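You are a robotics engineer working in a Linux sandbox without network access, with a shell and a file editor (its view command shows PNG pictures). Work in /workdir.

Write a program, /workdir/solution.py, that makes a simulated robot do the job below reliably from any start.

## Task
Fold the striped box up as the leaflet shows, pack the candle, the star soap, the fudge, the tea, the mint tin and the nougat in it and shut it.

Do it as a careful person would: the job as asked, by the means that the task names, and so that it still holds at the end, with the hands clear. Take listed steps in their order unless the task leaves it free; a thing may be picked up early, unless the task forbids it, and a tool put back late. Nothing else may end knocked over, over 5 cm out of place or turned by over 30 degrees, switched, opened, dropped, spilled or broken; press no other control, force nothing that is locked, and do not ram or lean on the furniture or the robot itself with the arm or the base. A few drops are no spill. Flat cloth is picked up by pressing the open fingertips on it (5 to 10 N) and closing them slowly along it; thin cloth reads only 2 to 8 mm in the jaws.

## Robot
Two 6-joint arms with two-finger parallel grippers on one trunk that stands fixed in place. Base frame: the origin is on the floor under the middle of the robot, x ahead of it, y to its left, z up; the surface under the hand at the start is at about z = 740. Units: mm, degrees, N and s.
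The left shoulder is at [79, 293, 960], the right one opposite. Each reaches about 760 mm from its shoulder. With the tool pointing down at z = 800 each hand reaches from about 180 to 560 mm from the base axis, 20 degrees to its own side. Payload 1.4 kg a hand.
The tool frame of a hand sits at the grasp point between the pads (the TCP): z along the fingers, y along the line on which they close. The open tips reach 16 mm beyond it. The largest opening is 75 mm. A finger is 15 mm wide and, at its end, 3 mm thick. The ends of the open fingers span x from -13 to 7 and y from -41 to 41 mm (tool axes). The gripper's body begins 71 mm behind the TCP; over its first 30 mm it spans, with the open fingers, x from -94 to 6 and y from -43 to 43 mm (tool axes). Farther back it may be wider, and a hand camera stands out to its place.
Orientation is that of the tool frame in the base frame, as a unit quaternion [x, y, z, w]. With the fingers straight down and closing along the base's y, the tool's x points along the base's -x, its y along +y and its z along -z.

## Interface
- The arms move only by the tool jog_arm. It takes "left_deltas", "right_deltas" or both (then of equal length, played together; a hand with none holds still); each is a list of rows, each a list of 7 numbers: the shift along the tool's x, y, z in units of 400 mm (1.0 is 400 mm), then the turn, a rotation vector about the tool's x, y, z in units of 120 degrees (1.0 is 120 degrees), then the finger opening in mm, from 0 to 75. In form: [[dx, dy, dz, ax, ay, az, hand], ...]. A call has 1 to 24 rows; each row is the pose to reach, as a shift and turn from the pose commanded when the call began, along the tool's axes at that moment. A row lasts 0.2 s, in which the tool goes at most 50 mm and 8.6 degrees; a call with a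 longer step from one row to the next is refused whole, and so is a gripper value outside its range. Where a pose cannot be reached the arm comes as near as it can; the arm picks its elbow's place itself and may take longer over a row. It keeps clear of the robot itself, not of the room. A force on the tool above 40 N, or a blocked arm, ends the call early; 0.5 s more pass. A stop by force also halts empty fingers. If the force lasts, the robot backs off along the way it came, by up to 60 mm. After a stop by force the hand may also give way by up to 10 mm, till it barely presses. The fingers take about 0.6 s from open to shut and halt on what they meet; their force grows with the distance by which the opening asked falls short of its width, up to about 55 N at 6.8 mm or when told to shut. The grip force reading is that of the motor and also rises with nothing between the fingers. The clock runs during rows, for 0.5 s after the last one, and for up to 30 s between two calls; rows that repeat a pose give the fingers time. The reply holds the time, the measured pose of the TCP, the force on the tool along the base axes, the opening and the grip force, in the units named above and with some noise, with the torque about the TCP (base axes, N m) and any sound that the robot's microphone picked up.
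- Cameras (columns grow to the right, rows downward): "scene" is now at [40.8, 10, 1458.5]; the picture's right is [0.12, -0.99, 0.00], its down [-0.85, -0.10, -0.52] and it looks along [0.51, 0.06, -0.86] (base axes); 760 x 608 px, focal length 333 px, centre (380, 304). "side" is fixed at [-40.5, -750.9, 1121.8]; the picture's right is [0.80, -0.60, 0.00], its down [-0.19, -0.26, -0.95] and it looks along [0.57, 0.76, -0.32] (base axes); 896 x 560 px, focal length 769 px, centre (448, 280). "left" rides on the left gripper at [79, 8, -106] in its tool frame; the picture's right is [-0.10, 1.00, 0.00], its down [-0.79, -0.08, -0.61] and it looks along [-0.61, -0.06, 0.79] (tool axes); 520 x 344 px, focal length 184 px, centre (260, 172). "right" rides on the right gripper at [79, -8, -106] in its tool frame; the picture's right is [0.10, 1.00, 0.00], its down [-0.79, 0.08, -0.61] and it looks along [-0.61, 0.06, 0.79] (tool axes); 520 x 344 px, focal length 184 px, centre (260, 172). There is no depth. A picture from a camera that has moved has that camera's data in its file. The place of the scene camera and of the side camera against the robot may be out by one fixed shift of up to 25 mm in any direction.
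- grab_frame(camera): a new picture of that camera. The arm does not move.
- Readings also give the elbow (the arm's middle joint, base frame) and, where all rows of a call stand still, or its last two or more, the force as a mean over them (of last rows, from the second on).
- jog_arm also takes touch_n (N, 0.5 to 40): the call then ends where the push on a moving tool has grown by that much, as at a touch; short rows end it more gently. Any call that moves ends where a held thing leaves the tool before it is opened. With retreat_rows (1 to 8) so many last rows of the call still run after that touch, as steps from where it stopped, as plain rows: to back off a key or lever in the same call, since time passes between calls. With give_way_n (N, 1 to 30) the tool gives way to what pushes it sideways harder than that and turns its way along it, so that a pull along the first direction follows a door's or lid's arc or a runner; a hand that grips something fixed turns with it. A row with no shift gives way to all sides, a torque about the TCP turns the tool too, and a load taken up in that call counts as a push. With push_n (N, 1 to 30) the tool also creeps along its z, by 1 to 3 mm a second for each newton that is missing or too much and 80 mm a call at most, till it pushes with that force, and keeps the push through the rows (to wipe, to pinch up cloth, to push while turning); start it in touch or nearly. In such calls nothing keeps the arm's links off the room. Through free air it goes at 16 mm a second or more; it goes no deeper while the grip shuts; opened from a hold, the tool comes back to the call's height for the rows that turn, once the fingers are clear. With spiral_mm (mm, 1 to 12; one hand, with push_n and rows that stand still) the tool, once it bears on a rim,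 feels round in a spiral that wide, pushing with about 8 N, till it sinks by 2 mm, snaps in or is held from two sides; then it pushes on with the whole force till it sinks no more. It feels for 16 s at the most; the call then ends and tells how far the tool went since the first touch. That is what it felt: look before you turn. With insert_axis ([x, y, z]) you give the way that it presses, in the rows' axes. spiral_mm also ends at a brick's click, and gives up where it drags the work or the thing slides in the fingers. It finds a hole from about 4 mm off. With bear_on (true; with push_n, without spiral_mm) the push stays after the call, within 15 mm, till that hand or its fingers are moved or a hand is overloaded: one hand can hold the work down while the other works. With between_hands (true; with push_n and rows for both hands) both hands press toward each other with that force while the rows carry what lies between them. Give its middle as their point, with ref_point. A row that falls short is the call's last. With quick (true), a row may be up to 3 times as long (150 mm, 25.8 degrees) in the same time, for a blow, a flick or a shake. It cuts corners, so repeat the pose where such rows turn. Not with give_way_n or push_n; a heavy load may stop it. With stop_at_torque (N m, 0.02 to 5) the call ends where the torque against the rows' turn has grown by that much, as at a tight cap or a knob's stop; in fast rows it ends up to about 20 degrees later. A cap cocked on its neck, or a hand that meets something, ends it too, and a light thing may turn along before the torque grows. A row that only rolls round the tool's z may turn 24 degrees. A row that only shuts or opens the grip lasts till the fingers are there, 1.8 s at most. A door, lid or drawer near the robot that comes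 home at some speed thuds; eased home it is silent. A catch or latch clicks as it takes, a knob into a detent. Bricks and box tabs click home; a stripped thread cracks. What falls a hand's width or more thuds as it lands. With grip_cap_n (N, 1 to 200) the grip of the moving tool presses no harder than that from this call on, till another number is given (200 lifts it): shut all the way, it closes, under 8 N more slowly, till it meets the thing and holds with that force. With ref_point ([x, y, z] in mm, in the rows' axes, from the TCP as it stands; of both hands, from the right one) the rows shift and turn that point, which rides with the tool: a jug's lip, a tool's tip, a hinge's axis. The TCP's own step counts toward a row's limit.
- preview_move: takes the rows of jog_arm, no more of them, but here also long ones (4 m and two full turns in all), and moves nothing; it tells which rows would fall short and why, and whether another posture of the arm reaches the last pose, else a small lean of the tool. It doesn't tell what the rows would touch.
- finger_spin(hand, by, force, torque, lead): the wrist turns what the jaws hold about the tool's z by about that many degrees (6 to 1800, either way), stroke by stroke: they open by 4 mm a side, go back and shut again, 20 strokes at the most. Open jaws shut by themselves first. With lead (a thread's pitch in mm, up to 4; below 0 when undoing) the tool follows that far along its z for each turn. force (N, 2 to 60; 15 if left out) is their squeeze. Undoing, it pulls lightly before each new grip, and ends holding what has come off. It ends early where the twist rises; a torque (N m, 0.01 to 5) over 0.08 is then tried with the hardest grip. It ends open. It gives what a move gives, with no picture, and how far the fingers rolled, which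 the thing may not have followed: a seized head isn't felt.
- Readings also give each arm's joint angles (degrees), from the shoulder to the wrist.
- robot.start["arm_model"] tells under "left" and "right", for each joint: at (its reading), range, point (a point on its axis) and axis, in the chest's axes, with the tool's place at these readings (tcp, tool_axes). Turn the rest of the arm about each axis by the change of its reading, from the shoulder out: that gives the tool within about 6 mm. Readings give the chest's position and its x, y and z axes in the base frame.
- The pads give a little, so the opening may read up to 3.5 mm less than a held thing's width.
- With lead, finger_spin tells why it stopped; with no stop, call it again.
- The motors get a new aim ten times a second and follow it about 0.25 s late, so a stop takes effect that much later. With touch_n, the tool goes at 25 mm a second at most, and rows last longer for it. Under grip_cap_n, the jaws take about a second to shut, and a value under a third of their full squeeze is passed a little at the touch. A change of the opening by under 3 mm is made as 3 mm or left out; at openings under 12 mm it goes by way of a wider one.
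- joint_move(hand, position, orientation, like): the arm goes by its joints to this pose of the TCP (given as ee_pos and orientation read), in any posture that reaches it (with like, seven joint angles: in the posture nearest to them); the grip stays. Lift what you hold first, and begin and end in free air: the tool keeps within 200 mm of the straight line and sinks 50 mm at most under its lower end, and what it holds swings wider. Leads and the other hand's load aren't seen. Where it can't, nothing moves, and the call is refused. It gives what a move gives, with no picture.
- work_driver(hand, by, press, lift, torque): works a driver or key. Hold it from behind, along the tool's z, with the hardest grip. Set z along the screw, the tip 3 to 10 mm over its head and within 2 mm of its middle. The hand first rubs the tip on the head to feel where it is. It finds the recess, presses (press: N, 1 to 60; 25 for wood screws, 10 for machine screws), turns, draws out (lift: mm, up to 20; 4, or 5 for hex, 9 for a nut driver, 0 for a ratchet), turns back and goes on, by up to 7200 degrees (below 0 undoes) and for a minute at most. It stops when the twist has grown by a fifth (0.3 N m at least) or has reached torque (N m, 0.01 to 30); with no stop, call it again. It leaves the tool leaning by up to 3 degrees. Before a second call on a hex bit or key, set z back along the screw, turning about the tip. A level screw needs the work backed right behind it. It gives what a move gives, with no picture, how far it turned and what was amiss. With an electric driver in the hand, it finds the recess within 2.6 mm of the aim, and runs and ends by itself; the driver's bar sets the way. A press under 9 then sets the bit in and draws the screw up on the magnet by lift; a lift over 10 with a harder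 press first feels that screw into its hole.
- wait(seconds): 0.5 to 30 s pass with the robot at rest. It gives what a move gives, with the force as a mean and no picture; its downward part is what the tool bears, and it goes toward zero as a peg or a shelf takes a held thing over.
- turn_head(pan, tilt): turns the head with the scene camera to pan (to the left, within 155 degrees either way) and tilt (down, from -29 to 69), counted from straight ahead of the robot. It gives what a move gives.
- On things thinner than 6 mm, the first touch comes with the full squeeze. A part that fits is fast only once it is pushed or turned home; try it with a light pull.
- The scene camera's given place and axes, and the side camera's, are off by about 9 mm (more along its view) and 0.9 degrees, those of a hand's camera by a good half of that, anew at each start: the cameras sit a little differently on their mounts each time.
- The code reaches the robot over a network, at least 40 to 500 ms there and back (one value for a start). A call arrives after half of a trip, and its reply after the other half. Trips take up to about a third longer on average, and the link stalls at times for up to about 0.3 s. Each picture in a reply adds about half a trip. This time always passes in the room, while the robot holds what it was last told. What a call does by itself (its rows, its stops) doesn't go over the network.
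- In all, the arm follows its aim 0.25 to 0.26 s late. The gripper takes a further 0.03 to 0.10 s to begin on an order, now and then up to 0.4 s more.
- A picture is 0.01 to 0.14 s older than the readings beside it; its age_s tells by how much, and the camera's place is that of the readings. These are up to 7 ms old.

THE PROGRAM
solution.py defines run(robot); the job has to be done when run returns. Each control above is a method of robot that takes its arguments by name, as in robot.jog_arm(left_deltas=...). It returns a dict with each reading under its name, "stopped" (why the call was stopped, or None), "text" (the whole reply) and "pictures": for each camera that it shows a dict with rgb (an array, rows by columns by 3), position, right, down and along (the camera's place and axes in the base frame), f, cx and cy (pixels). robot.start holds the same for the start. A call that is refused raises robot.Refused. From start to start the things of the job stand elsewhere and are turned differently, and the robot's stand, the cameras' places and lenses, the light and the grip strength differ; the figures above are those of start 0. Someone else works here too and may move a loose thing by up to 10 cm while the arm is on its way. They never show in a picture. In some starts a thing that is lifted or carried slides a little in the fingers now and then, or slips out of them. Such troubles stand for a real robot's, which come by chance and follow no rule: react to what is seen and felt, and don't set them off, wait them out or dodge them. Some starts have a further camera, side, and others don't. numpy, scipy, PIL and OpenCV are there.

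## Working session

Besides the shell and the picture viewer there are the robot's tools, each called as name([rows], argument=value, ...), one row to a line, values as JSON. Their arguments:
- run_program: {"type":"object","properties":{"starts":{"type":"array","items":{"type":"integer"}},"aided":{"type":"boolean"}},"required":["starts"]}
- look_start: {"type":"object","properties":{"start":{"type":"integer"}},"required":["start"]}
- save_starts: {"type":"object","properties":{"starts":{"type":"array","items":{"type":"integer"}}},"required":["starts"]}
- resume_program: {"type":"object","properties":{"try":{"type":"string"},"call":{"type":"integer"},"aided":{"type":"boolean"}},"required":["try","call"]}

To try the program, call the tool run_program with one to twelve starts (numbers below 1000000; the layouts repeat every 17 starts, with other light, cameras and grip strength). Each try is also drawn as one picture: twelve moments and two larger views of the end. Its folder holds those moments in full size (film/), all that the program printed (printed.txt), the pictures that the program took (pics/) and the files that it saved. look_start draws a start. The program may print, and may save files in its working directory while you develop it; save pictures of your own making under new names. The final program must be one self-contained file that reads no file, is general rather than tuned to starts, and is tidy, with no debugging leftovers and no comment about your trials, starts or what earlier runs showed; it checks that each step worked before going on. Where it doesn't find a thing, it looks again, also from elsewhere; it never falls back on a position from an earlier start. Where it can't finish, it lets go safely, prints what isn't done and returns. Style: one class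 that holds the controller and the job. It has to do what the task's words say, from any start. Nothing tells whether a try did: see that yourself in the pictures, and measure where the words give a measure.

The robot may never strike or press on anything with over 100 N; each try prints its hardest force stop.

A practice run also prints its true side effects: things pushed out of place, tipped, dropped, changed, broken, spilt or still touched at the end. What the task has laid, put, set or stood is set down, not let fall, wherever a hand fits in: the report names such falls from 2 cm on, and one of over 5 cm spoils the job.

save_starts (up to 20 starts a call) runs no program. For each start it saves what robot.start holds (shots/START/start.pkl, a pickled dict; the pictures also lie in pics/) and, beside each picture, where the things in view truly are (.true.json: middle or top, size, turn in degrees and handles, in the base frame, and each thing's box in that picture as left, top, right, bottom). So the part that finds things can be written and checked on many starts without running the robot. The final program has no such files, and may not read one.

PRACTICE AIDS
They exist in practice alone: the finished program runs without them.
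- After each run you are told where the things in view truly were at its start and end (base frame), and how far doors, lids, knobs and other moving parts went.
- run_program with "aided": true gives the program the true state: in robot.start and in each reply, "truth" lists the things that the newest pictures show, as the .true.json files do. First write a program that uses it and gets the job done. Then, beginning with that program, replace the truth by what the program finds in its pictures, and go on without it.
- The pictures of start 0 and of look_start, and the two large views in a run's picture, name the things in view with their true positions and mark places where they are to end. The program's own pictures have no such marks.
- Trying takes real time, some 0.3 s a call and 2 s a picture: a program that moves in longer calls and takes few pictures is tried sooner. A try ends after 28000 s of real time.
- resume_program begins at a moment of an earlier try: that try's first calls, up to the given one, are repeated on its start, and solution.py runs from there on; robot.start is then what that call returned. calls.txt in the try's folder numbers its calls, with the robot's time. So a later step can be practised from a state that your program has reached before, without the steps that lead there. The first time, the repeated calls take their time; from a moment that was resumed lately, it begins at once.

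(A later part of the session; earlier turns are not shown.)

```bash
cd /workdir/dev; cat fold.py; cat lg.py ov.py ev.py st.py mont.py
```

```text
from setup import *


def rest_angle(folded):
    """A crease keeps about this much of the angle that it was folded to."""
    return 0.65 * max(folded - 13, 0)


def over_fold(wanted):
    return wanted / 0.65 + 13


class Fold(Setup):
    def follow(self, h, path, grips=None, pushes=None, limit=12):
        """Goes along poses in the box's frame, pushing harder wherever the soft arm has been held back."""
        extra = np.zeros(3)
        for i, T in enumerate(path):
            push = self.box[:3, :3] @ pushes[i] if pushes else 0
            self.go(h, T, grip=grips and grips[i:i + 1], force=push + extra, step=7)
            _, points, axes = self.chain(h, self.solve(h, self.goal[h]))
            goal = apply(self.goal[h], [0, 0, 16])
            levers = np.cross(axes, goal - points)
            give = levers.T @ (levers / STIFFNESS[:, None]) / 1000
            extra = extra + 0.6 * np.linalg.solve(give + 0.5 * np.eye(3), goal - self.tip(h))
            extra *= min(1, limit / np.linalg.norm(extra))
            self.rep(f"follow {i} {self.box[:3, :3].T @ self.load[h]}", h)

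    def stroke(self, h, crease, out, length, R, start, most=None, roll=42):
        """One fingertip stands on the card while the other finger takes a panel's edge up.

        A low panel is pried up by rolling the hand; a steeper one is then pushed over, to the angle given."""
        axis = np.cross(out, UP)
        inset = min(67 - length * cos(start), 60)
        foot = crease - out * inset + UP * CARD
        hand = lambda lean, width: about(foot, axis, lean) @ place(foot + out * width / 2, R)
        span = lambda lean, angle: inset * cos(lean) + length * cos(angle - lean) if angle - lean < 90 else inset * sin(angle) / sin(angle - lean)
        stuck = lambda lean: lean + np.degrees(np.arcsin(min(sin(start) + inset / length * sin(lean), max(sin(70), sin(start)))))
        width, flat, force = span(0, start), start < 6, 24 if start < 40 else 14
        down = about(foot + out * width / 2, axis, -2 * flat) @ hand(0, width) @ pose([0, 0, 0.7 * flat])
        ready = down if flat else hand(0, 73)
        self.go(h, [pose(UP * 70) @ ready, pose(UP * (length * sin(start) + 12)) @ ready], grip=75, grip_cap_n=200)
        lift = inv(self.box) @ self.press(h, self.box @ ready, 0.7 * force) @ inv(ready)
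        if flat:
            self.go(h, lift @ down, force=-UP * 7, grip=width, rest=3, grip_cap_n=20)
        self.go(h, lift @ down, force=-UP * force, grip=width - (8 if start < 40 else 2), rest=4 if start < 40 else 1, grip_cap_n=5 if start < 40 else 8)
        turns = [(lean, stuck(lean)) for lean in np.arange(3, (18 if most else roll) + 1, 3)]
        bite = [8 * (start < 40)] * len(turns)
        if most:
            upright = turns[-1][0], max(turns[-1][1], 92)
            turns += [*np.linspace(turns[-1], upright, 6)[1:], *np.linspace(upright, (roll, most), 9)[1:]]
            bite += [0] * 13
        widths = [span(*step) for step in turns]
        path = [lift @ hand(lean, w) for (lean, _), w in zip(turns, widths)]
        count = len(turns) - 8 * bool(most)
        self.go(h, path[:count], force=[-UP * force] * count, grip=list(np.subtract(widths, bite)[:count]))
        if most:
            self.go(h, path[count:], force=[-UP * 14] * 8, grip=widths[count:], rest=10 if start > 55 else 1, grip_cap_n=20)
        self.rep(f"stroke {start:.0f} {most}", h)
        self.go(h, path[-2::-2] + [lift @ hand(0, 73)], force=-UP * 8, grip=[min(w + 8, 75) for w in widths[-2::-2]] + [75], grip_cap_n=200)
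        self.go(h, [lift @ pose(UP * 3) @ hand(0, 73), pose(UP * 70) @ hand(0, 73), self.lookout(crease, out, R, most or 0)], force=[0 * UP] * 3, rest=1)

    @staticmethod
    def lookout(crease, out, R, angle):
        """From where the hand's camera sees a panel's edge well: a steep panel is seen from farther inside."""
        return place(crease - out * (70 if angle > 100 else 0) + UP * 85, R)

    @staticmethod
    def stroke_ways(crease, out, cameras):
        """The outermost poses of the strokes on a panel, for each way of turning the hand."""
        return [[about(crease - out * inset, np.cross(out, UP), roll) @ place(crease + out * (reach - inset), aim(-UP, camera))
                 for inset, reach, roll in ((15, 36, 0), (15, 25, 42), (60, 10, 42), (60, 10, 42), (60, 36, 0))] for camera in cameras]

    def pry(self, name, crease, out, length, cameras, wanted, target):
        """Strokes a panel up from the table till it stays at the wanted angle; target gives each stroke's end."""
        most = None
        for count in range(14):
            before = self.box
            way, = self.bring([("right", self.stroke_ways(crease, out, cameras))], [crease + out * (length * cos(self.angles[name]) + 8)])
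            if not count or before is not self.box:
                self.approach("right", self.lookout(crease, out, way[0][:3, :3], 2 * self.angles[name]), grip=75)
                self.locate("right", {name: 4})
            start = self.angles[name]
            if start > wanted:
                return
            most, roll = target(start, most)
            try:
                self.stroke("right", crease, out, length, way[0][:3, :3], start, most, roll)
            except Trouble:
                self.withdraw("right")
                self.approach("right", self.lookout(crease, out, way[0][:3, :3], most or 0), grip=75)
            self.angles[name] = max(rest_angle(most - 10), start) if most else start + 12
            if most and most > 145:
                self.angles.update({ear: -10 for ear in PANELS if PANELS[ear][0] == name})
            self.locate("right", {name: 15})
            if self.angles[name] > wanted:
                return
        raise Trouble(f"the {name} didn't come up")

    def raise_side(self, end):
        target = lambda start, last: (None if start < 30 else 130 if start < 55 else 152 if start < 72 else min(max(last or 0, 157) + 5, 172), 42)
        self.pry(end + " side", U * SIGN[end] * 91, U * SIGN[end], 52, (V, -V), 87.5, target)

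    def turn_ear(self, name, path, most):
        """Pinches an ear from above, turns it round its crease and lets it set."""
        rest = rest_angle(most)
        self.pinch("right", path[0], 75)
        self.go("right", path[1:], rest=16)
        self.rep("twisted")
        self.go("right", path[-2:-min(int(19 * (most - rest) / (most - self.angles[name])), 19) - 2:-1])
        self.angles[name] = rest
        self.release("right", 90)

    def ear_ways(self, end, row, most):
        name, s = f"{end} {row} ear", SIGN[end]
        spot = s * (126 if row == "front" else 129), SIGN[row] * 106
        return [[self.grasp(name, spot, -s * U, -s * SIGN[row] * V, {name: turn, end + " side": side}) for turn in np.linspace(self.angles[name] + lead, most, 20)]
                for side in (89, 99, 80) for lead in (0, 10, 20)]

    def holder_ways(self, end, row):
        """How the left hand can hold the box while the right one folds this ear."""
        if row == "back":
            return [[self.grasp("front", (-50 * SIGN[end], -98), V, U, dict(front=front), tilt)] for front in (90, 75) for tilt in (0, 12, 24)]
        if end == "near":
            return [self.inner_wall_path(-66, [0], tilt) for tilt in (0, 12)]
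        return [[self.grasp("near side", (126, -25), -U, -V, {"near side": 88}, -tilt)] for tilt in (15, 25, 33)]

    def fold_ear(self, end, row, wanted, least):
        name, most = f"{end} {row} ear", over_fold(wanted)
        for _ in range(3):
            if self.angles[name] > least:
                return
            hold, path = self.bring([("left", self.holder_ways(end, row)), ("right", self.ear_ways(end, row, most))])
            self.approach("right", place([-SIGN[end] * -60, 90, 0], stance(0)), 95)
            self.pinch("left", hold[0], force=14)
            self.turn_ear(name, path, most)
            self.locate("right", {name: 15, end + " side": 8}, 4)
            self.release("left")
            most += max(wanted - self.angles[name], 0)
        raise Trouble(f"the {name} didn't fold")

    def bend_inner_wall(self):
        """Takes the inner wall off the table, so that it can be pinched."""
        self.park("left")
        self.pry("inner", np.array([40, -126.4, 0]), -V, 50.4, (U,), 40, lambda start, _: (None, 42) if start < 27 else (105, 24))

    def inner_wall_path(self, u, fronts, tilt):
        """Poses that hold the inner wall, leaning outward, while the front wall stands at these angles."""
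        return [self.grasp("inner", (u, -160), V, U, dict(front=front, top=0, inner=55 - 0.45 * front), tilt) for front in fronts]

    @staticmethod
    def roll_course():
        """For the left hand, as it pushes the front wall up to the ears, takes the inner wall over them and straddles both:
        where its inner fingertip goes, how the hand leans, how far it is open and how it pushes."""
        polar = lambda radius, angle: radius * np.array([cos(angle), sin(angle)])
        stages = [(34, 50, 22, 0), (44, 55, 22, 0), (54, 60, 22, 20), (65, 63, 20, 40), (74, 65, 16, 46), (80, 68, 12, 46), (80, 80, 8, 46),
                  (80, 92, 4, 46), (80, 104, 0, 42), (80, 116, 0, 36), (81, 128, 0, 31), (83, 140, 0, 25), (86, 152, 0, 19), (89, 164, 0, 14)]
        return [((74, 52), 22, 0, 0 * UP)] + [
            (polar(55, front) + polar(27, front + bend), lean, width,
             np.array([0, sin(front + bend) * (bend < 100), cos(front + bend)]) * np.interp(front + bend, (90, 160), (0, 3.5)))
            for front, bend, lean, width in stages]

    def roll_ways(self):
        return [[place([u, -69.5 - out, up], rot("y", tilt) @ stance(0, lean, 90), (0, -width / 2 - 1.5, 16)) for (out, up), lean, width, _ in self.roll_course()]
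                for tilt, u in ((0, 0), (12, 0), (20, 10), (24, 20))]

    def lift_front_wall(self):
        hold, lift, roll = self.bring([("right", [[place([u, 15, CARD], stance(0, 32, 270))] for u in (40, 0)]),
                                       ("left", [self.inner_wall_path(0, np.linspace(0, 68, 13), tilt) for tilt in (0, 12, 22)]), ("left", self.roll_ways())])
        self.hold_down("right", hold[0], 22)
        self.pinch("left", lift[0], force=14)
        self.go("left", lift[1:], step=8, rest=10)
        self.rep("lifted", "left")
        self.go("left", lift[-2:6:-1], step=8)
        self.release("left", 110)
        self.rep("released", "left")
        return roll

    def roll_inner_wall(self, path):
        *_, widths, pushes = zip(*self.roll_course())
        self.approach("left", path[0], 110, grip=0)
        self.go("left", path[0], step=20)
        self.follow("left", path[1:], list(widths[1:]), pushes[1:])
        self.look("left")

    def prepare_work(self):
        for h in HANDS:
            self.sync(h)
        view = self.survey()
        self.calibrate([("right", post) for post in ((330, -380, 170, 270), (300, -260, 150, 180), (340, -140, 130, 100))]
                       + [("left", post) for post in ((320, 60, 170, 90, 10, 270), (300, 0, 140, 170, 20, 300), (400, -40, 130, 60, 25, 315))])
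        self.chart(view)
        first = min(("near", "far"), key=lambda end: -SIGN[end] * (self.box[:3, 0] @ unit([1, 0.5, 0])))
        out = U * SIGN[first]
        self.bring([("right", self.stroke_ways(out * 91, out, (V, -V)))], [out * 151], (385, -255))
        self.calibrate([("left", post) for post in ((330, -110, 80, 40, 38, 305), (420, -60, 80, 215, 38, 315), (400, 90, 170, 100), (330, -90, 90, 125, 18, 305))]
                       + [("right", post) for post in ((380, -120, 80, 180, 30, 90), (280, -150, 70, 95, 25, 180), (420, -220, 70, 270, 35, 0),
                                                       (360, -380, 80, 180, 25, 270), (290, -300, 70, 270, 20, 180), (430, -260, 60, 100))])
        return first
import sys,pickle,glob; sys.path.insert(0,'/workdir/dev')
from fold import *
from dev2 import SH
def load(run):
    log,info=pickle.load(open(glob.glob(f'/workdir/runs/{run}*')[0]+'/log.pkl','rb'))
    b=Fold.__new__(Fold); b.__dict__.update(info); b.say=lambda *a:print(*a); b.short=SH
    return log,b
if __name__=='__main__':
    log,b=load(sys.argv[1]); lo,hi=map(int,sys.argv[2].split(':')); hs=sys.argv[3:] or ['right']
    for e in log:
        if lo<=e['n']<=hi:
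            b.state=s=e['state']; o=[]
            for h in hs:
                T=inv(e['box'])@b.hand(h)
                o+=[h[0],apply(T,[0,0,16]).round(1),'z',T[:3,2].round(2).tolist(),'F',(e['box'][:3,:3].T@np.array(s[h+'_wrist_force'])).round(),'w',s[h+'_width'],s[h+'_grasp_force']]
            print(e['n'],e['name'][:4],*o,' '.join(f'{SH(k)}={v:.0f}' for k,v in e['ang'].items() if abs(v)>1.5),e['tb'] and (e['tb']['centre'],e['tb']['yaw']),(s['stopped'] or '')[:30])
from lg import *
from mont import mont
def overlay(b,view,C,angles):
    im=np.ascontiguousarray(view['rgb'][...,::-1].clip(0,255).astype(np.uint8)); im=cv2.resize(im,None,fx=1.5,fy=1.5)
    names,points,pixels,across,placed=b.silhouette(view,C,angles)
    if len(points):
        shift,found,op=b.edges(view,pixels,across,3)
        for p,s,f,o in zip(pixels,shift,found,op):
            cv2.circle(im,(p*1.5+.5).astype(int),2,(255,0,0) if not o else (0,160,0) if f and abs(s)<1.5 else (0,0,255),-1)
    return im
def views(run,ns=None):
    log,b=load(run); b.tang=lambda:{}
    for i,e in enumerate(log):
        if e['pic'] and e['name']=='grab_frame' and (ns is None or e['n'] in ns):
            b.state=e['state']; b.box=e['box']; b.angles=dict(e['angles']); cam=next(iter(e['pic']))
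            yield b,e,b.prepare(cam,e['pic'][cam]),log[min(i+1,len(log)-1)]
if __name__=='__main__':
    ims=[]
    for spec in sys.argv[1:]:
        run,ns=spec.split(':')
        for b,e,view,nx in views(run,[int(n) for n in ns.split(',')]):
            ims.append(cv2.putText(overlay(b,view,inv(nx['box'])@b.camera(view),nx['angles']),f"{run} {e['n']}",(5,20),0,0.7,(0,0,255),2))
    mont(ims,2,1)
from ov import *
import re
def evaluate(runs,quiet=False):
    errs=[]
    for run in runs:
        txt=open(glob.glob(f'/workdir/runs/{run}*')[0]+'/log.txt').read()
        asked={int(m.group(1)):re.findall(r'(\w+) (-?\d+)>',m.group(2)) for m in re.finditer(r'^(\d+) \d+s   see (.*)$',txt,re.M)}
        full={SH(k):k for k in PANELS}; o=[]
        for b,e,view,nx in views(run,[n for n in asked if asked[n]]):
            b.look=lambda h:view; b.say=lambda *a:None; k=full[asked[e['n']][0][0]]
            fit=b.locate(view['camera'],{full[a]:15 for a,_ in asked[e['n']]})
            t=e['ang'].get(k,0); o.append(f"{SH(k)}{t:.0f}:"+(f"{fit['angles'][k]-t:+.0f}/{fit['share']:.2f}/{fit['count']}" if fit else 'X'))
            errs.append(abs(fit['angles'][k]-t) if fit else 20)
        if not quiet: print(run,' '.join(o))
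    print('mean',np.mean(errs).round(2),'bad',(np.array(errs)>4).sum(),len(errs))
if __name__=='__main__': evaluate(sys.argv[1:])
import sys,pickle,glob; sys.path.insert(0,'/workdir/dev')
from fold import *
np.set_printoptions(precision=1,suppress=True,linewidth=200)
def state(spec,cls=Fold):
    b=cls.__new__(cls); b.__dict__.update(pickle.load(open(glob.glob('/workdir/runs/%s/%s.state'%tuple(spec.split(':')))[0],'rb'))); b.say=print; return b
def region(b,h,paths,xs=range(460,299,-20),ys=range(-60,-281,-20),yaw=180):
    for x in xs:
        print(x,' '.join(next((str(i) for i,p in enumerate(paths) if b.way(h,[p],pose([x,y,TABLE],rot('z',yaw))) is not None),'.').rjust(3) for y in ys))
    print('   ',' '.join(str(-y).rjust(3) for y in ys))
import sys,glob,cv2,numpy as np
def mont(files,cols,scale,out='/workdir/v/m.png',crop=None):
    ims=[]
    for f in files:
        im=cv2.imread(f) if isinstance(f,str) else f
        if crop: im=im[crop[1]:crop[3],crop[0]:crop[2]]
        im=cv2.resize(im,None,fx=scale,fy=scale,interpolation=cv2.INTER_AREA if scale<1 else cv2.INTER_CUBIC)
        if isinstance(f,str): cv2.putText(im,f.split('/')[-1][:-4],(3,14),0,0.5,(0,0,255),1)
        ims.append(im)
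    h=max(i.shape[0] for i in ims); w=max(i.shape[1] for i in ims)
    ims=[cv2.copyMakeBorder(i,0,h-i.shape[0],0,w-i.shape[1],0) for i in ims]
    while len(ims)%cols: ims.append(ims[0]*0)
    cv2.imwrite(out,np.vstack([np.hstack(ims[i:i+cols]) for i in range(0,len(ims),cols)]))
if __name__=='__main__':
    run=glob.glob(f'/workdir/runs/{sys.argv[1]}_*')[0]; fs=sorted(glob.glob(f'{run}/pics/*{sys.argv[2]}.png'))
    a=sys.argv[5:]; sl=slice(*[int(x) if x else None for x in a[0].split(':')]) if a else slice(None)
    crop=[int(x) for x in a[1].split(',')] if len(a)>1 else None
    print(len(fs)); mont(fs[sl],int(sys.argv[3]),float(sys.argv[4]),crop=crop)
```

View /workdir/start0/pics/000_scene.png

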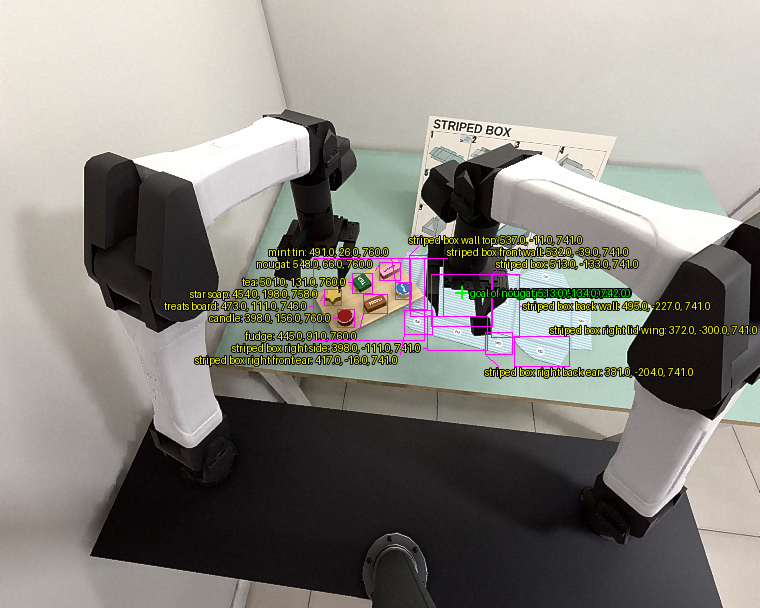

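```bash
cd /workdir; ls -t v | head -30; ls runs | tail -30; cat runs/041_start12/log.txt | tail -40 | cut -c1-220
```

```text
m.png
b.png
a.png
c.png
d.png
017_start12
018_start12
019_start12
020_start12
020_start14
020_start3
021_start12
022_start12
023_start12
024_start12
025_start12
026_start12
027_start12
028_start12
029_start12
030_start12
031_start12
032_start12
033_start12
034_start12
035_start12
036_start12
037_start12
038_start12
039_start12
040_start12
041_start0
041_start12
041_start13
041_start3
107 257s stroke 68 152 tip [-49.7  -2.8   8.3] e [ 2.5 -2.8 -2.8] F [-1.  0. 13.] w 23.0 0.5 ffe=-22 fs=147 fbe=-22 [367 -197 0 y-179 t0]
110 261s   see right 0.87 97 [ 3.1 -2.5  0.6] -0.4 fs 84>79~1(82)
116 269s    # ['stopped in row 2 (right hand): the force on the tool passed its limit at 40 N (the readings are from after the stop); the commanded pose is now the 
121 275s   see right 0.83 66 [ 5.4 -3.5 -0.5] 1.4 fs 90>95~3(82)
121 275s bring [ 346.8 -254.4  740. ] -178.8 [ 368. -256.  740.] 207.0 40.2153
125 284s pinched tip [-90.8   5.8  35.8] e [0.2 2.3 0.1] F [-0. -0.  1.] w 1.4 25.1 ffe=-4 fs=90 fbe=-4 [358 -197 0 y-178 t0]
130 289s   see right 0.64 95 [-0.8 -1.1  1.5] 0.8
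132 292s   see right 0.89 108 [ 2.1 -0.4  1.3] -0.5 ns 0>2~2(0)
140 305s stroke 2 None tip [99.   0.3 20.7] e [ 0.1  0.3 -5.8] F [ 8.  2. 13.] w 53.3 0.1 ns=3 ffe=-4 fs=82 fbe=-4 [381 -196 0 y-180 t0]
143 309s   see right 0.92 108 [-1.9 -0.7  0.5] -0.6 ns 14>5~3(3)
150 321s stroke 5 None tip [100.3  -0.1  20.3] e [ 1.8 -0.1 -4.6] F [ 7.  1. 12.] w 51.8 0.1 ns=15 ffe=-4 fs=81 fbe=-4 [384 -196 0 y-180 t0]
153 325s   see right 0.91 90 [-2.9 -1.1  0.3] 0.1 ns 17>16~3(15)
159 336s stroke 16 None tip [96.7 -0.6 19.4] e [ 1.4 -0.6 -3.6] F [ 2. -2. 12.] w 48.6 2.4 ns=61 ffe=-4 fs=81 fbe=-4 [391 -198 0 y180 t0]
162 340s   see right 0.87 81 [-6.6  1.3  0.5] -0.5 ns 28>32~3(28)
169 353s stroke 32 130 tip [77.1 -0.9  9.1] e [ 1.9 -0.9 -1.3] F [-3. -4. 12.] w 18.7 0.0 ns=123 ffe=-4 fs=81 fbe=-4 [391 -198 0 y180 t0]
172 357s   see right 0.90 85 [ 0.3 -0.5  0.5] 0.2 ns 70>65~2(63)
179 371s stroke 65 152 tip [57.3 -1.5 10.3] e [ 2.8 -1.5 -1.3] F [4. 0. 9.] w 20.9 3.0 nfe=-15 ns=145 ffe=-4 fs=81 nbe=-15 fbe=-4 [390 -199 0 y-180 t0]
182 376s   see right 0.81 88 [0.4 1.3 0.4] -0.5 ns 84>80~2(78)
189 390s stroke 80 162 tip [46.7  0.9 11.7] e [6.4 0.9 0.3] F [ 3. -0. 10.] w 20.9 3.5 nfe=-23 ns=151 ffe=-4 fs=81 nbe=-23 fbe=-4 [390 -199 0 y-180 t0]
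192 395s   see right 0.90 101 [ 0.6 -1.1  0.4] 0.6 ns 90>87~1(85)
199 409s stroke 87 167 tip [45.  -1.  11.7] e [ 7.9 -1.   2.2] F [ 0. -1. 12.] w 16.9 4.0 nfe=-29 ns=154 ffe=-4 fs=81 nbe=-30 fbe=-4 [390 -200 0 y180 t0]
202 413s   see right 0.91 91 [-1.4  2.3  0.2] -0.3 ns 94>89~1(88)
202 413s KEEP c 202 10:17:15
205 419s   see right 0.97 106 [ 1.5 -1.5  0.1] 0.0 inner 0>1~2(-0)
212 431s stroke 1 None tip [  42.  -131.4   19.1] e [ 2.   1.2 -5.8] F [ 2. -6. 18.] w 54.4 0.1 inner=8 nfe=-9 ns=88 ffe=-5 fs=81 nbe=-9 fbe=-4 [392 -202 0 y180 t0]
215 435s   see right 0.91 71 [-2.7  0.6  0.4] -0.6 inner 13>11~3(8)
221 446s    # ['stopped in row 14 (right hand): the held thing left the tool; the commanded pose is now the measured one']
222 448s stroke 11 None tip [  43.3 -128.1   16.3] e [ 3.3  2.7 -7.7] F [ 0. -4. 22.] w 50.0 0.1 inner=20 nfe=-9 ns=88 ffe=-5 fs=80 nbe=-9 fbe=-4 [392 -211 0 y180 t0]
225 452s   see right 0.94 73 [-2.9  9.8 -0. ] -0.0 inner 23>17~3(20)
230 461s stroke 17 None tip [  46.5 -119.2   13. ] e [ 6.5  9.2 -7.3] F [ 1. -1. 30.] w 46.8 0.1 top=11 inner=82 nfe=-9 ns=88 ffe=-5 fs=80 nbe=-9 fbe=-4 [392 -210 0 y180 t0]
233 465s   see right 0.89 74 [-0.6 -0.5 -0.1] -0.0 inner 29>38~3(39)
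239 477s stroke 38 105 tip [  42.4 -109.5    6.3] e [ 2.4  4.5 -1.9] F [-1.  1. 26.] w 31.7 0.1 top=11 inner=96 nfe=-9 ns=88 ffe=-5 fs=80 nbe=-9 fbe=-4 [392 -209 0 y180 t0]
242 481s   see right 0.81 77 [-0.5 -0.9 -0.5] 0.2 inner 53>48~2(49)
242 481s KEEP d 242 10:18:14
247 495s pinched tip [ -61.1 -144.5   31. ] e [1.4 1.2 2.8] F [ 2. -1.  1.] w 1.4 15.1 top=2 inner=52 nfe=-9 ns=88 ffe=-5 fs=80 nbe=-9 fbe=-4 [391 -209 0 y180 t0]
250 504s pinched tip [100.5 -97.2  32.8] e [ 2.8  4.8 -2.8] F [-0. -1.  1.] w 1.4 25.2 top=2 inner=52 nfe=-10 ns=89 ffe=-5 fs=80 nbe=-9 fbe=-4 [392 -210 0 y180 t0]
253 517s twisted tip [ 73.7 -37.2  35.1] e [ 3.7  2.  -1. ] F [-1. -1. -1.] w 1.4 20.6 inner=53 nfe=141 ns=88 ffe=-5 fs=80 back=-2 nbe=-9 fbe=-4 [391 -211 3 y179 t1]
258 525s   see right 0.92 100 [3.7 2.2 0.3] -0.4 nfe 84>84~15(81) ns 89>89~8(88)
261 529s bring [ 375.7 -270.6  740. ] 178.3 False 207.0 68.3808
261 529s Traceback (most recent call last): | File "/workdir/dev/dev2.py", line 41, in run | File "solution.py", line 9, in job | File "/workdir/dev/fold.py", line 127, in fold_ear | File "/workdir/dev/setup.py", line 27
```

run_program(starts=[12,3,7,11], aided=true)

```text
start 12: the program ran to its end; ended at 724 s after 353 calls; force stops 4, the hardest at 44 N; side effects: none; picture: runs/042_start12/film.png
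truly, at the start (base frame, mm): striped box middle [349.0, -190.0, 741.0], turned 172.0 degrees; candle middle [415.0, 219.0, 759.0], turned 26.0 degrees; striped box inside top [349.0, -192.0, 742.0], turned 172.0 degrees; star soap middle [479.0, 247.0, 758.0], turned 13.0 degrees; fudge middle [444.0, 144.0, 758.0], turned 109.0 degrees; tea middle [509.0, 170.0, 759.0], turned 28.0 degrees; mint tin middle [474.0, 70.0, 758.0], turned 10.0 degrees; nougat middle [539.0, 96.0, 758.0], turned 116.0 degrees; striped box front wall middle [363.0, -96.0, 741.0], turned to -0.0 degrees (shut 90.0, open 0.0); striped box wall top middle [367.0, -68.0, 741.0], turned to -0.0 degrees (shut 90.0, open 0.0); striped box inner wall middle [371.0, -40.0, 741.0], turned to -0.0 degrees (shut 90.0, open 0.0); striped box right front ear middle [248.0, -78.0, 741.0], turned to -0.0 degrees (shut 90.0, open 0.0); striped box right side middle [233.0, -173.0, 741.0], turned to -0.0 degrees (shut 90.0, open 0.0); treats board middle [477.0, 157.0, 744.0], turned 22.0 degrees; striped box left front ear middle [479.0, -112.0, 741.0], turned to -0.0 degrees (shut 90.0, open 0.0); striped box left side middle [465.0, -207.0, 741.0], turned to -0.0 degrees (shut 90.0, open 0.0)
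truly, at the end (base frame, mm): striped box middle [409.0, -221.0, 741.0], turned 178.0 degrees; candle middle [415.0, 219.0, 759.0], turned 26.0 degrees; striped box inside top [409.0, -223.0, 742.0], turned 178.0 degrees; star soap middle [479.0, 247.0, 758.0], turned 13.0 degrees; fudge middle [444.0, 144.0, 758.0], turned 109.0 degrees; tea middle [509.0, 170.0, 759.0], turned 28.0 degrees; mint tin middle [474.0, 70.0, 758.0], turned 10.0 degrees; nougat middle [539.0, 96.0, 758.0], turned 116.0 degrees; striped box left front ear middle [474.0, -152.0, 767.0], turned to 81.3 degrees (shut 90.0, open 0.0); striped box inner wall middle [414.0, -76.0, 759.0], turned to 41.4 degrees (shut 90.0, open 0.0); striped box wall top middle [414.0, -97.0, 741.0], turned to 1.0 degrees (shut 90.0, open 0.0); striped box front wall middle [412.0, -126.0, 741.0], turned to 0.2 degrees (shut 90.0, open 0.0); striped box left side middle [500.0, -225.0, 767.0], turned to 89.5 degrees (shut 90.0, open 0.0); striped box right front ear middle [348.0, -147.0, 768.0], turned to 80.2 degrees (shut 90.0, open 0.0); folding leaflet middle [704.0, -119.0, 873.0], turned -91.0 degrees; striped box right side middle [316.0, -218.0, 767.0], turned to 87.2 degrees (shut 90.0, open 0.0)
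truly, parts that move: striped box front wall turns from 90 (shut) to 0 (open) degrees: -0 at the start, -2 to 0.7 on the way, 0.2 at the end; striped box wall top turns from 90 (shut) to 0 (open) degrees: -0 at the start, -0.1 to 9.8 on the way, 1 at the end; striped box inner wall turns from 90 (shut) to 0 (open) degrees: -0 at the start, -0.3 to 84.7 on the way, 41.4 at the end; striped box right front ear turns from 90 (shut) to 0 (open) degrees: -0 at the start, -57.5 to 140.2 on the way, 80.2 at the end; striped box right side turns from 90 (shut) to 0 (open) degrees: -0 at the start, -0 to 157.3 on the way, 87.2 at the end; striped box left front ear turns from 90 (shut) to 0 (open) degrees: -0 at the start, -45.4 to 141.7 on the way, 81.3 at the end; striped box left side turns from 90 (shut) to 0 (open) degrees: -0 at the start, -0 to 158.4 on the way, 89.5 at the end; striped box back wall turns from 90 (shut) to 0 (open) degrees: -0 at the start, -0.3 to 0.6 on the way, -0.1 at the end

start 3: the program ran to its end; ended at 532 s after 270 calls; force stops 0; side effects: none; picture: runs/042_start3/film.png
truly, at the start (base frame, mm): striped box middle [464.0, -308.0, 741.0], turned 26.0 degrees; candle middle [490.0, 141.0, 759.0], turned -90.0 degrees; striped box inside top [463.0, -306.0, 742.0], turned 26.0 degrees; star soap middle [488.0, 71.0, 758.0], turned -103.0 degrees; fudge middle [410.0, 147.0, 758.0], turned -7.0 degrees; tea middle [406.0, 77.0, 759.0], turned -88.0 degrees; mint tin middle [331.0, 152.0, 758.0], turned -106.0 degrees; nougat middle [326.0, 83.0, 758.0], turned 0.0 degrees; striped box left lid wing middle [283.0, -183.0, 741.0], turned to 0.0 degrees (shut 90.0, open 0.0); treats board middle [408.0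, 112.0, 744.0], turned -94.0 degrees; striped box lid middle [381.0, -139.0, 741.0], turned to 0.0 degrees (shut 90.0, open 0.0); striped box left back ear middle [317.0, -274.0, 741.0], turned to 0.0 degrees (shut 90.0, open 0.0); striped box lid flap middle [342.0, -60.0, 741.0], turned to 0.0 degrees (shut 90.0, open 0.0); striped box back wall middle [422.0, -222.0, 741.0], turned to -0.0 degrees (shut 90.0, open 0.0); striped box right lid wing middle [476.0, -89.0, 741.0], turned to 0.0 degrees (shut 90.0, open 0.0); striped box left side middle [359.0, -359.0, 741.0], turned to -0.0 degrees (shut 90.0, open 0.0)
truly, at the end (base frame, mm): striped box middle [434.0, -203.0, 741.0], turned 179.0 degrees; candle middle [490.0, 141.0, 759.0], turned -90.0 degrees; striped box inside top [434.0, -205.0, 742.0], turned 179.0 degrees; star soap middle [488.0, 71.0, 758.0], turned -103.0 degrees; fudge middle [410.0, 147.0, 758.0], turned -7.0 degrees; tea middle [406.0, 77.0, 759.0], turned -88.0 degrees; mint tin middle [331.0, 152.0, 758.0], turned -106.0 degrees; nougat middle [326.0, 83.0, 758.0], turned 0.0 degrees; striped box right side middle [338.0, -202.0, 767.0], turned to 78.0 degrees (shut 90.0, open 0.0); striped box right back ear middle [337.0, -297.0, 766.0], turned to 0.0 degrees (shut 90.0, open 0.0); striped box right front ear middle [340.0, -106.0, 766.0], turned to -0.0 degrees (shut 90.0, open 0.0); striped box front wall middle [436.0, -108.0, 741.0], turned to 0.1 degrees (shut 90.0, open 0.0); striped box back wall middle [433.0, -299.0, 741.0], turned to -0.0 degrees (shut 90.0, open 0.0); striped box wall top middle [436.0, -79.0, 741.0], turned to 0.0 degrees (shut 90.0, open 0.0); striped box left side middle [552.0, -205.0, 741.0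], turned to 0.2 degrees (shut 90.0, open 0.0); striped box inner wall middle [437.0, -51.0, 741.0], turned to -0.0 degrees (shut 90.0, open 0.0)
truly, parts that move: striped box left lid wing turns from 90 (shut) to 0 (open) degrees: 0 at the start, 0 to 0 on the way, 0 at the end; striped box lid turns from 90 (shut) to 0 (open) degrees: 0 at the start, -0.1 to 0 on the way, -0.1 at the end; striped box left back ear turns from 90 (shut) to 0 (open) degrees: 0 at the start, 0 to 0.2 on the way, 0.2 at the end; striped box lid flap turns from 90 (shut) to 0 (open) degrees: 0 at the start, 0 to 0 on the way, 0 at the end; striped box back wall turns from 90 (shut) to 0 (open) degrees: -0 at the start, -0 to 0.2 on the way, -0 at the end; striped box right lid wing turns from 90 (shut) to 0 (open) degrees: 0 at the start, 0 to 0.4 on the way, 0.4 at the end; striped box left side turns from 90 (shut) to 0 (open) degrees: -0 at the start, -0 to 0.3 on the way, 0.2 at the end; striped box left front ear turns from 90 (shut) to 0 (open) degrees: -0 at the start, -0 to 0.3 on the way, 0.3 at the end

start 7: the program ran to its end; ended at 501 s after 269 calls; force stops 2, the hardest at 40 N; side effects: none; picture: runs/042_start7/film.png
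truly, at the start (base frame, mm): striped box middle [445.0, -248.0, 741.0], turned 142.0 degrees; candle middle [501.0, 60.0, 759.0], turned -128.0 degrees; striped box inside top [444.0, -249.0, 742.0], turned 142.0 degrees; star soap middle [456.0, 6.0, 758.0], turned -141.0 degrees; fudge middle [441.0, 113.0, 758.0], turned -45.0 degrees; tea middle [395.0, 61.0, 759.0], turned -126.0 degrees; mint tin middle [382.0, 166.0, 758.0], turned -144.0 degrees; nougat middle [335.0, 114.0, 758.0], turned -38.0 degrees; striped box right side middle [352.0, -176.0, 741.0], turned to 0.0 degrees (shut 90.0, open 0.0); striped box right front ear middle [412.0, -100.0, 741.0], turned to -0.0 degrees (shut 90.0, open 0.0); striped box right back ear middle [295.0, -252.0, 741.0], turned to 0.0 degrees (shut 90.0, open 0.0); striped box front wall middle [503.0, -172.0, 741.0], turned to -0.0 degrees (shut 90.0, open 0.0); striped box wall top middle [521.0, -150.0, 741.0], turned to -0.0 degrees (shut 90.0, open 0.0); treats board middle [418.0, 87.0, 744.0], turned -132.0 degrees; striped box back wall middle [386.0, -324.0, 741.0], turned to -0.0 degrees (shut 90.0, open 0.0); striped box inner wall middle [538.0, -128.0, 741.0], turned to -0.0 degrees (shut 90.0, open 0.0)
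truly, at the end (base frame, mm): striped box middle [487.0, -259.0, 741.0], turned -177.0 degrees; candle middle [501.0, 60.0, 759.0], turned -128.0 degrees; striped box inside top [487.0, -260.0, 742.0], turned -177.0 degrees; star soap middle [456.0, 6.0, 758.0], turned -141.0 degrees; fudge middle [441.0, 113.0, 758.0], turned -45.0 degrees; tea middle [395.0, 61.0, 759.0], turned -126.0 degrees; mint tin middle [382.0, 166.0, 758.0], turned -144.0 degrees; nougat middle [335.0, 114.0, 758.0], turned -38.0 degrees; striped box right side middle [378.0, -264.0, 760.0], turned to 47.3 degrees (shut 90.0, open 0.0); striped box right back ear middle [384.0, -359.0, 760.0], turned to 0.3 degrees (shut 90.0, open 0.0); striped box right front ear middle [373.0, -168.0, 760.0], turned to 0.2 degrees (shut 90.0, open 0.0); striped box back wall middle [492.0, -354.0, 741.0], turned to 0.0 degrees (shut 90.0, open 0.0); striped box front wall middle [482.0, -163.0, 741.0], turned to 0.0 degrees (shut 90.0, open 0.0); striped box wall top middle [480.0, -135.0, 741.0], turned to -0.0 degrees (shut 90.0, open 0.0); striped box inner wall middle [479.0, -107.0, 741.0], turned to -0.0 degrees (shut 90.0, open 0.0); striped box left side middle [579.0, -254.0, 767.0], turned to 85.9 degrees (shut 90.0, open 0.0)
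truly, parts that move: striped box right side turns from 90 (shut) to 0 (open) degrees: 0 at the start, 0 to 124.3 on the way, 47.3 at the end; striped box right front ear turns from 90 (shut) to 0 (open) degrees: -0 at the start, -0 to 0.4 on the way, 0.2 at the end; striped box right back ear turns from 90 (shut) to 0 (open) degrees: 0 at the start, 0 to 0.4 on the way, 0.3 at the end; striped box front wall turns from 90 (shut) to 0 (open) degrees: -0 at the start, -0 to 0.7 on the way, 0 at the end; striped box wall top turns from 90 (shut) to 0 (open) degrees: -0 at the start, -0.1 to -0 on the way, -0 at the end; striped box back wall turns from 90 (shut) to 0 (open) degrees: -0 at the start, -0.1 to 0.2 on the way, 0 at the end; striped box inner wall turns from 90 (shut) to 0 (open) degrees: -0 at the start, -0.1 to -0 on the way, -0 at the end; striped box right lid wing turns from 90 (shut) to 0 (open) degrees: 0 at the start, 0 to 0.2 on the way, 0.2 at the end

start 11: the program ran to its end; ended at 667 s after 349 calls; force stops 2, the hardest at 40 N; side effects: none; picture: runs/042_start11/film.png
truly, at the start (base frame, mm): striped box middle [440.0, -150.0, 741.0], turned -149.0 degrees; candle middle [499.0, 144.0, 759.0], turned -100.0 degrees; striped box inside top [441.0, -151.0, 742.0], turned -149.0 degrees; star soap middle [484.0, 75.0, 758.0], turned -113.0 degrees; fudge middle [422.0, 164.0, 758.0], turned -17.0 degrees; tea middle [404.0, 96.0, 759.0], turned -98.0 degrees; mint tin middle [344.0, 183.0, 758.0], turned -116.0 degrees; nougat middle [327.0, 116.0, 758.0], turned -10.0 degrees; treats board middle [413.0, 130.0, 744.0], turned -104.0 degrees; striped box right front ear middle [291.0, -126.0, 741.0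], turned to -0.0 degrees (shut 90.0, open 0.0); striped box inner wall middle [363.0, -19.0, 741.0], turned to -0.0 degrees (shut 90.0, open 0.0); striped box wall top middle [377.0, -43.0, 741.0], turned to -0.0 degrees (shut 90.0, open 0.0); striped box front wall middle [392.0, -67.0, 741.0], turned to -0.0 degrees (shut 90.0, open 0.0); striped box right side middle [339.0, -209.0, 741.0], turned to -0.0 degrees (shut 90.0, open 0.0); striped box left front ear middle [492.0, -7.0, 741.0], turned to -0.0 degrees (shut 90.0, open 0.0); striped box right back ear middle [388.0, -291.0, 741.0], turned to 0.0 degrees (shut 90.0, open 0.0)
truly, at the end (base frame, mm): striped box middle [448.0, -229.0, 741.0], turned 178.0 degrees; candle middle [499.0, 144.0, 759.0], turned -100.0 degrees; striped box inside top [448.0, -230.0, 742.0], turned 178.0 degrees; star soap middle [484.0, 75.0, 758.0], turned -113.0 degrees; fudge middle [422.0, 164.0, 758.0], turned -17.0 degrees; tea middle [404.0, 96.0, 759.0], turned -98.0 degrees; mint tin middle [344.0, 183.0, 758.0], turned -116.0 degrees; nougat middle [327.0, 116.0, 758.0], turned -10.0 degrees; striped box right side middle [352.0, -225.0, 766.0], turned to 77.5 degrees (shut 90.0, open 0.0); striped box right front ear middle [356.0, -129.0, 766.0], turned to -0.2 degrees (shut 90.0, open 0.0); striped box right back ear middle [348.0, -320.0, 766.0], turned to -0.1 degrees (shut 90.0, open 0.0); striped box front wall middle [452.0, -133.0, 741.0], turned to 0.0 degrees (shut 90.0, open 0.0); striped box back wall middle [444.0, -325.0, 741.0], turned to -0.0 degrees (shut 90.0, open 0.0); striped box left side middle [543.0, -233.0, 767.0], turned to 81.6 degrees (shut 90.0, open 0.0); striped box wall top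 middle [453.0, -105.0, 741.0], turned to 0.0 degrees (shut 90.0, open 0.0); striped box left front ear middle [549.0, -137.0, 766.0], turned to -3.9 degrees (shut 90.0, open 0.0)
truly, parts that move: striped box right front ear turns from 90 (shut) to 0 (open) degrees: -0 at the start, -7.3 to 0.6 on the way, -0.2 at the end; striped box inner wall turns from 90 (shut) to 0 (open) degrees: -0 at the start, -0.1 to -0 on the way, -0 at the end; striped box wall top turns from 90 (shut) to 0 (open) degrees: -0 at the start, -0.1 to -0 on the way, 0 at the end; striped box front wall turns from 90 (shut) to 0 (open) degrees: -0 at the start, -0 to 0.5 on the way, 0 at the end; striped box right side turns from 90 (shut) to 0 (open) degrees: -0 at the start, -0 to 141.3 on the way, 77.5 at the end; striped box left front ear turns from 90 (shut) to 0 (open) degrees: -0 at the start, -19 to 0.3 on the way, -3.9 at the end; striped box right back ear turns from 90 (shut) to 0 (open) degrees: 0 at the start, -7.3 to 0.3 on the way, -0.1 at the end; striped box right lid wing turns from 90 (shut) to 0 (open) degrees: 0 at the start, 0 to 0.5 on the way, 0.5 at the end
```

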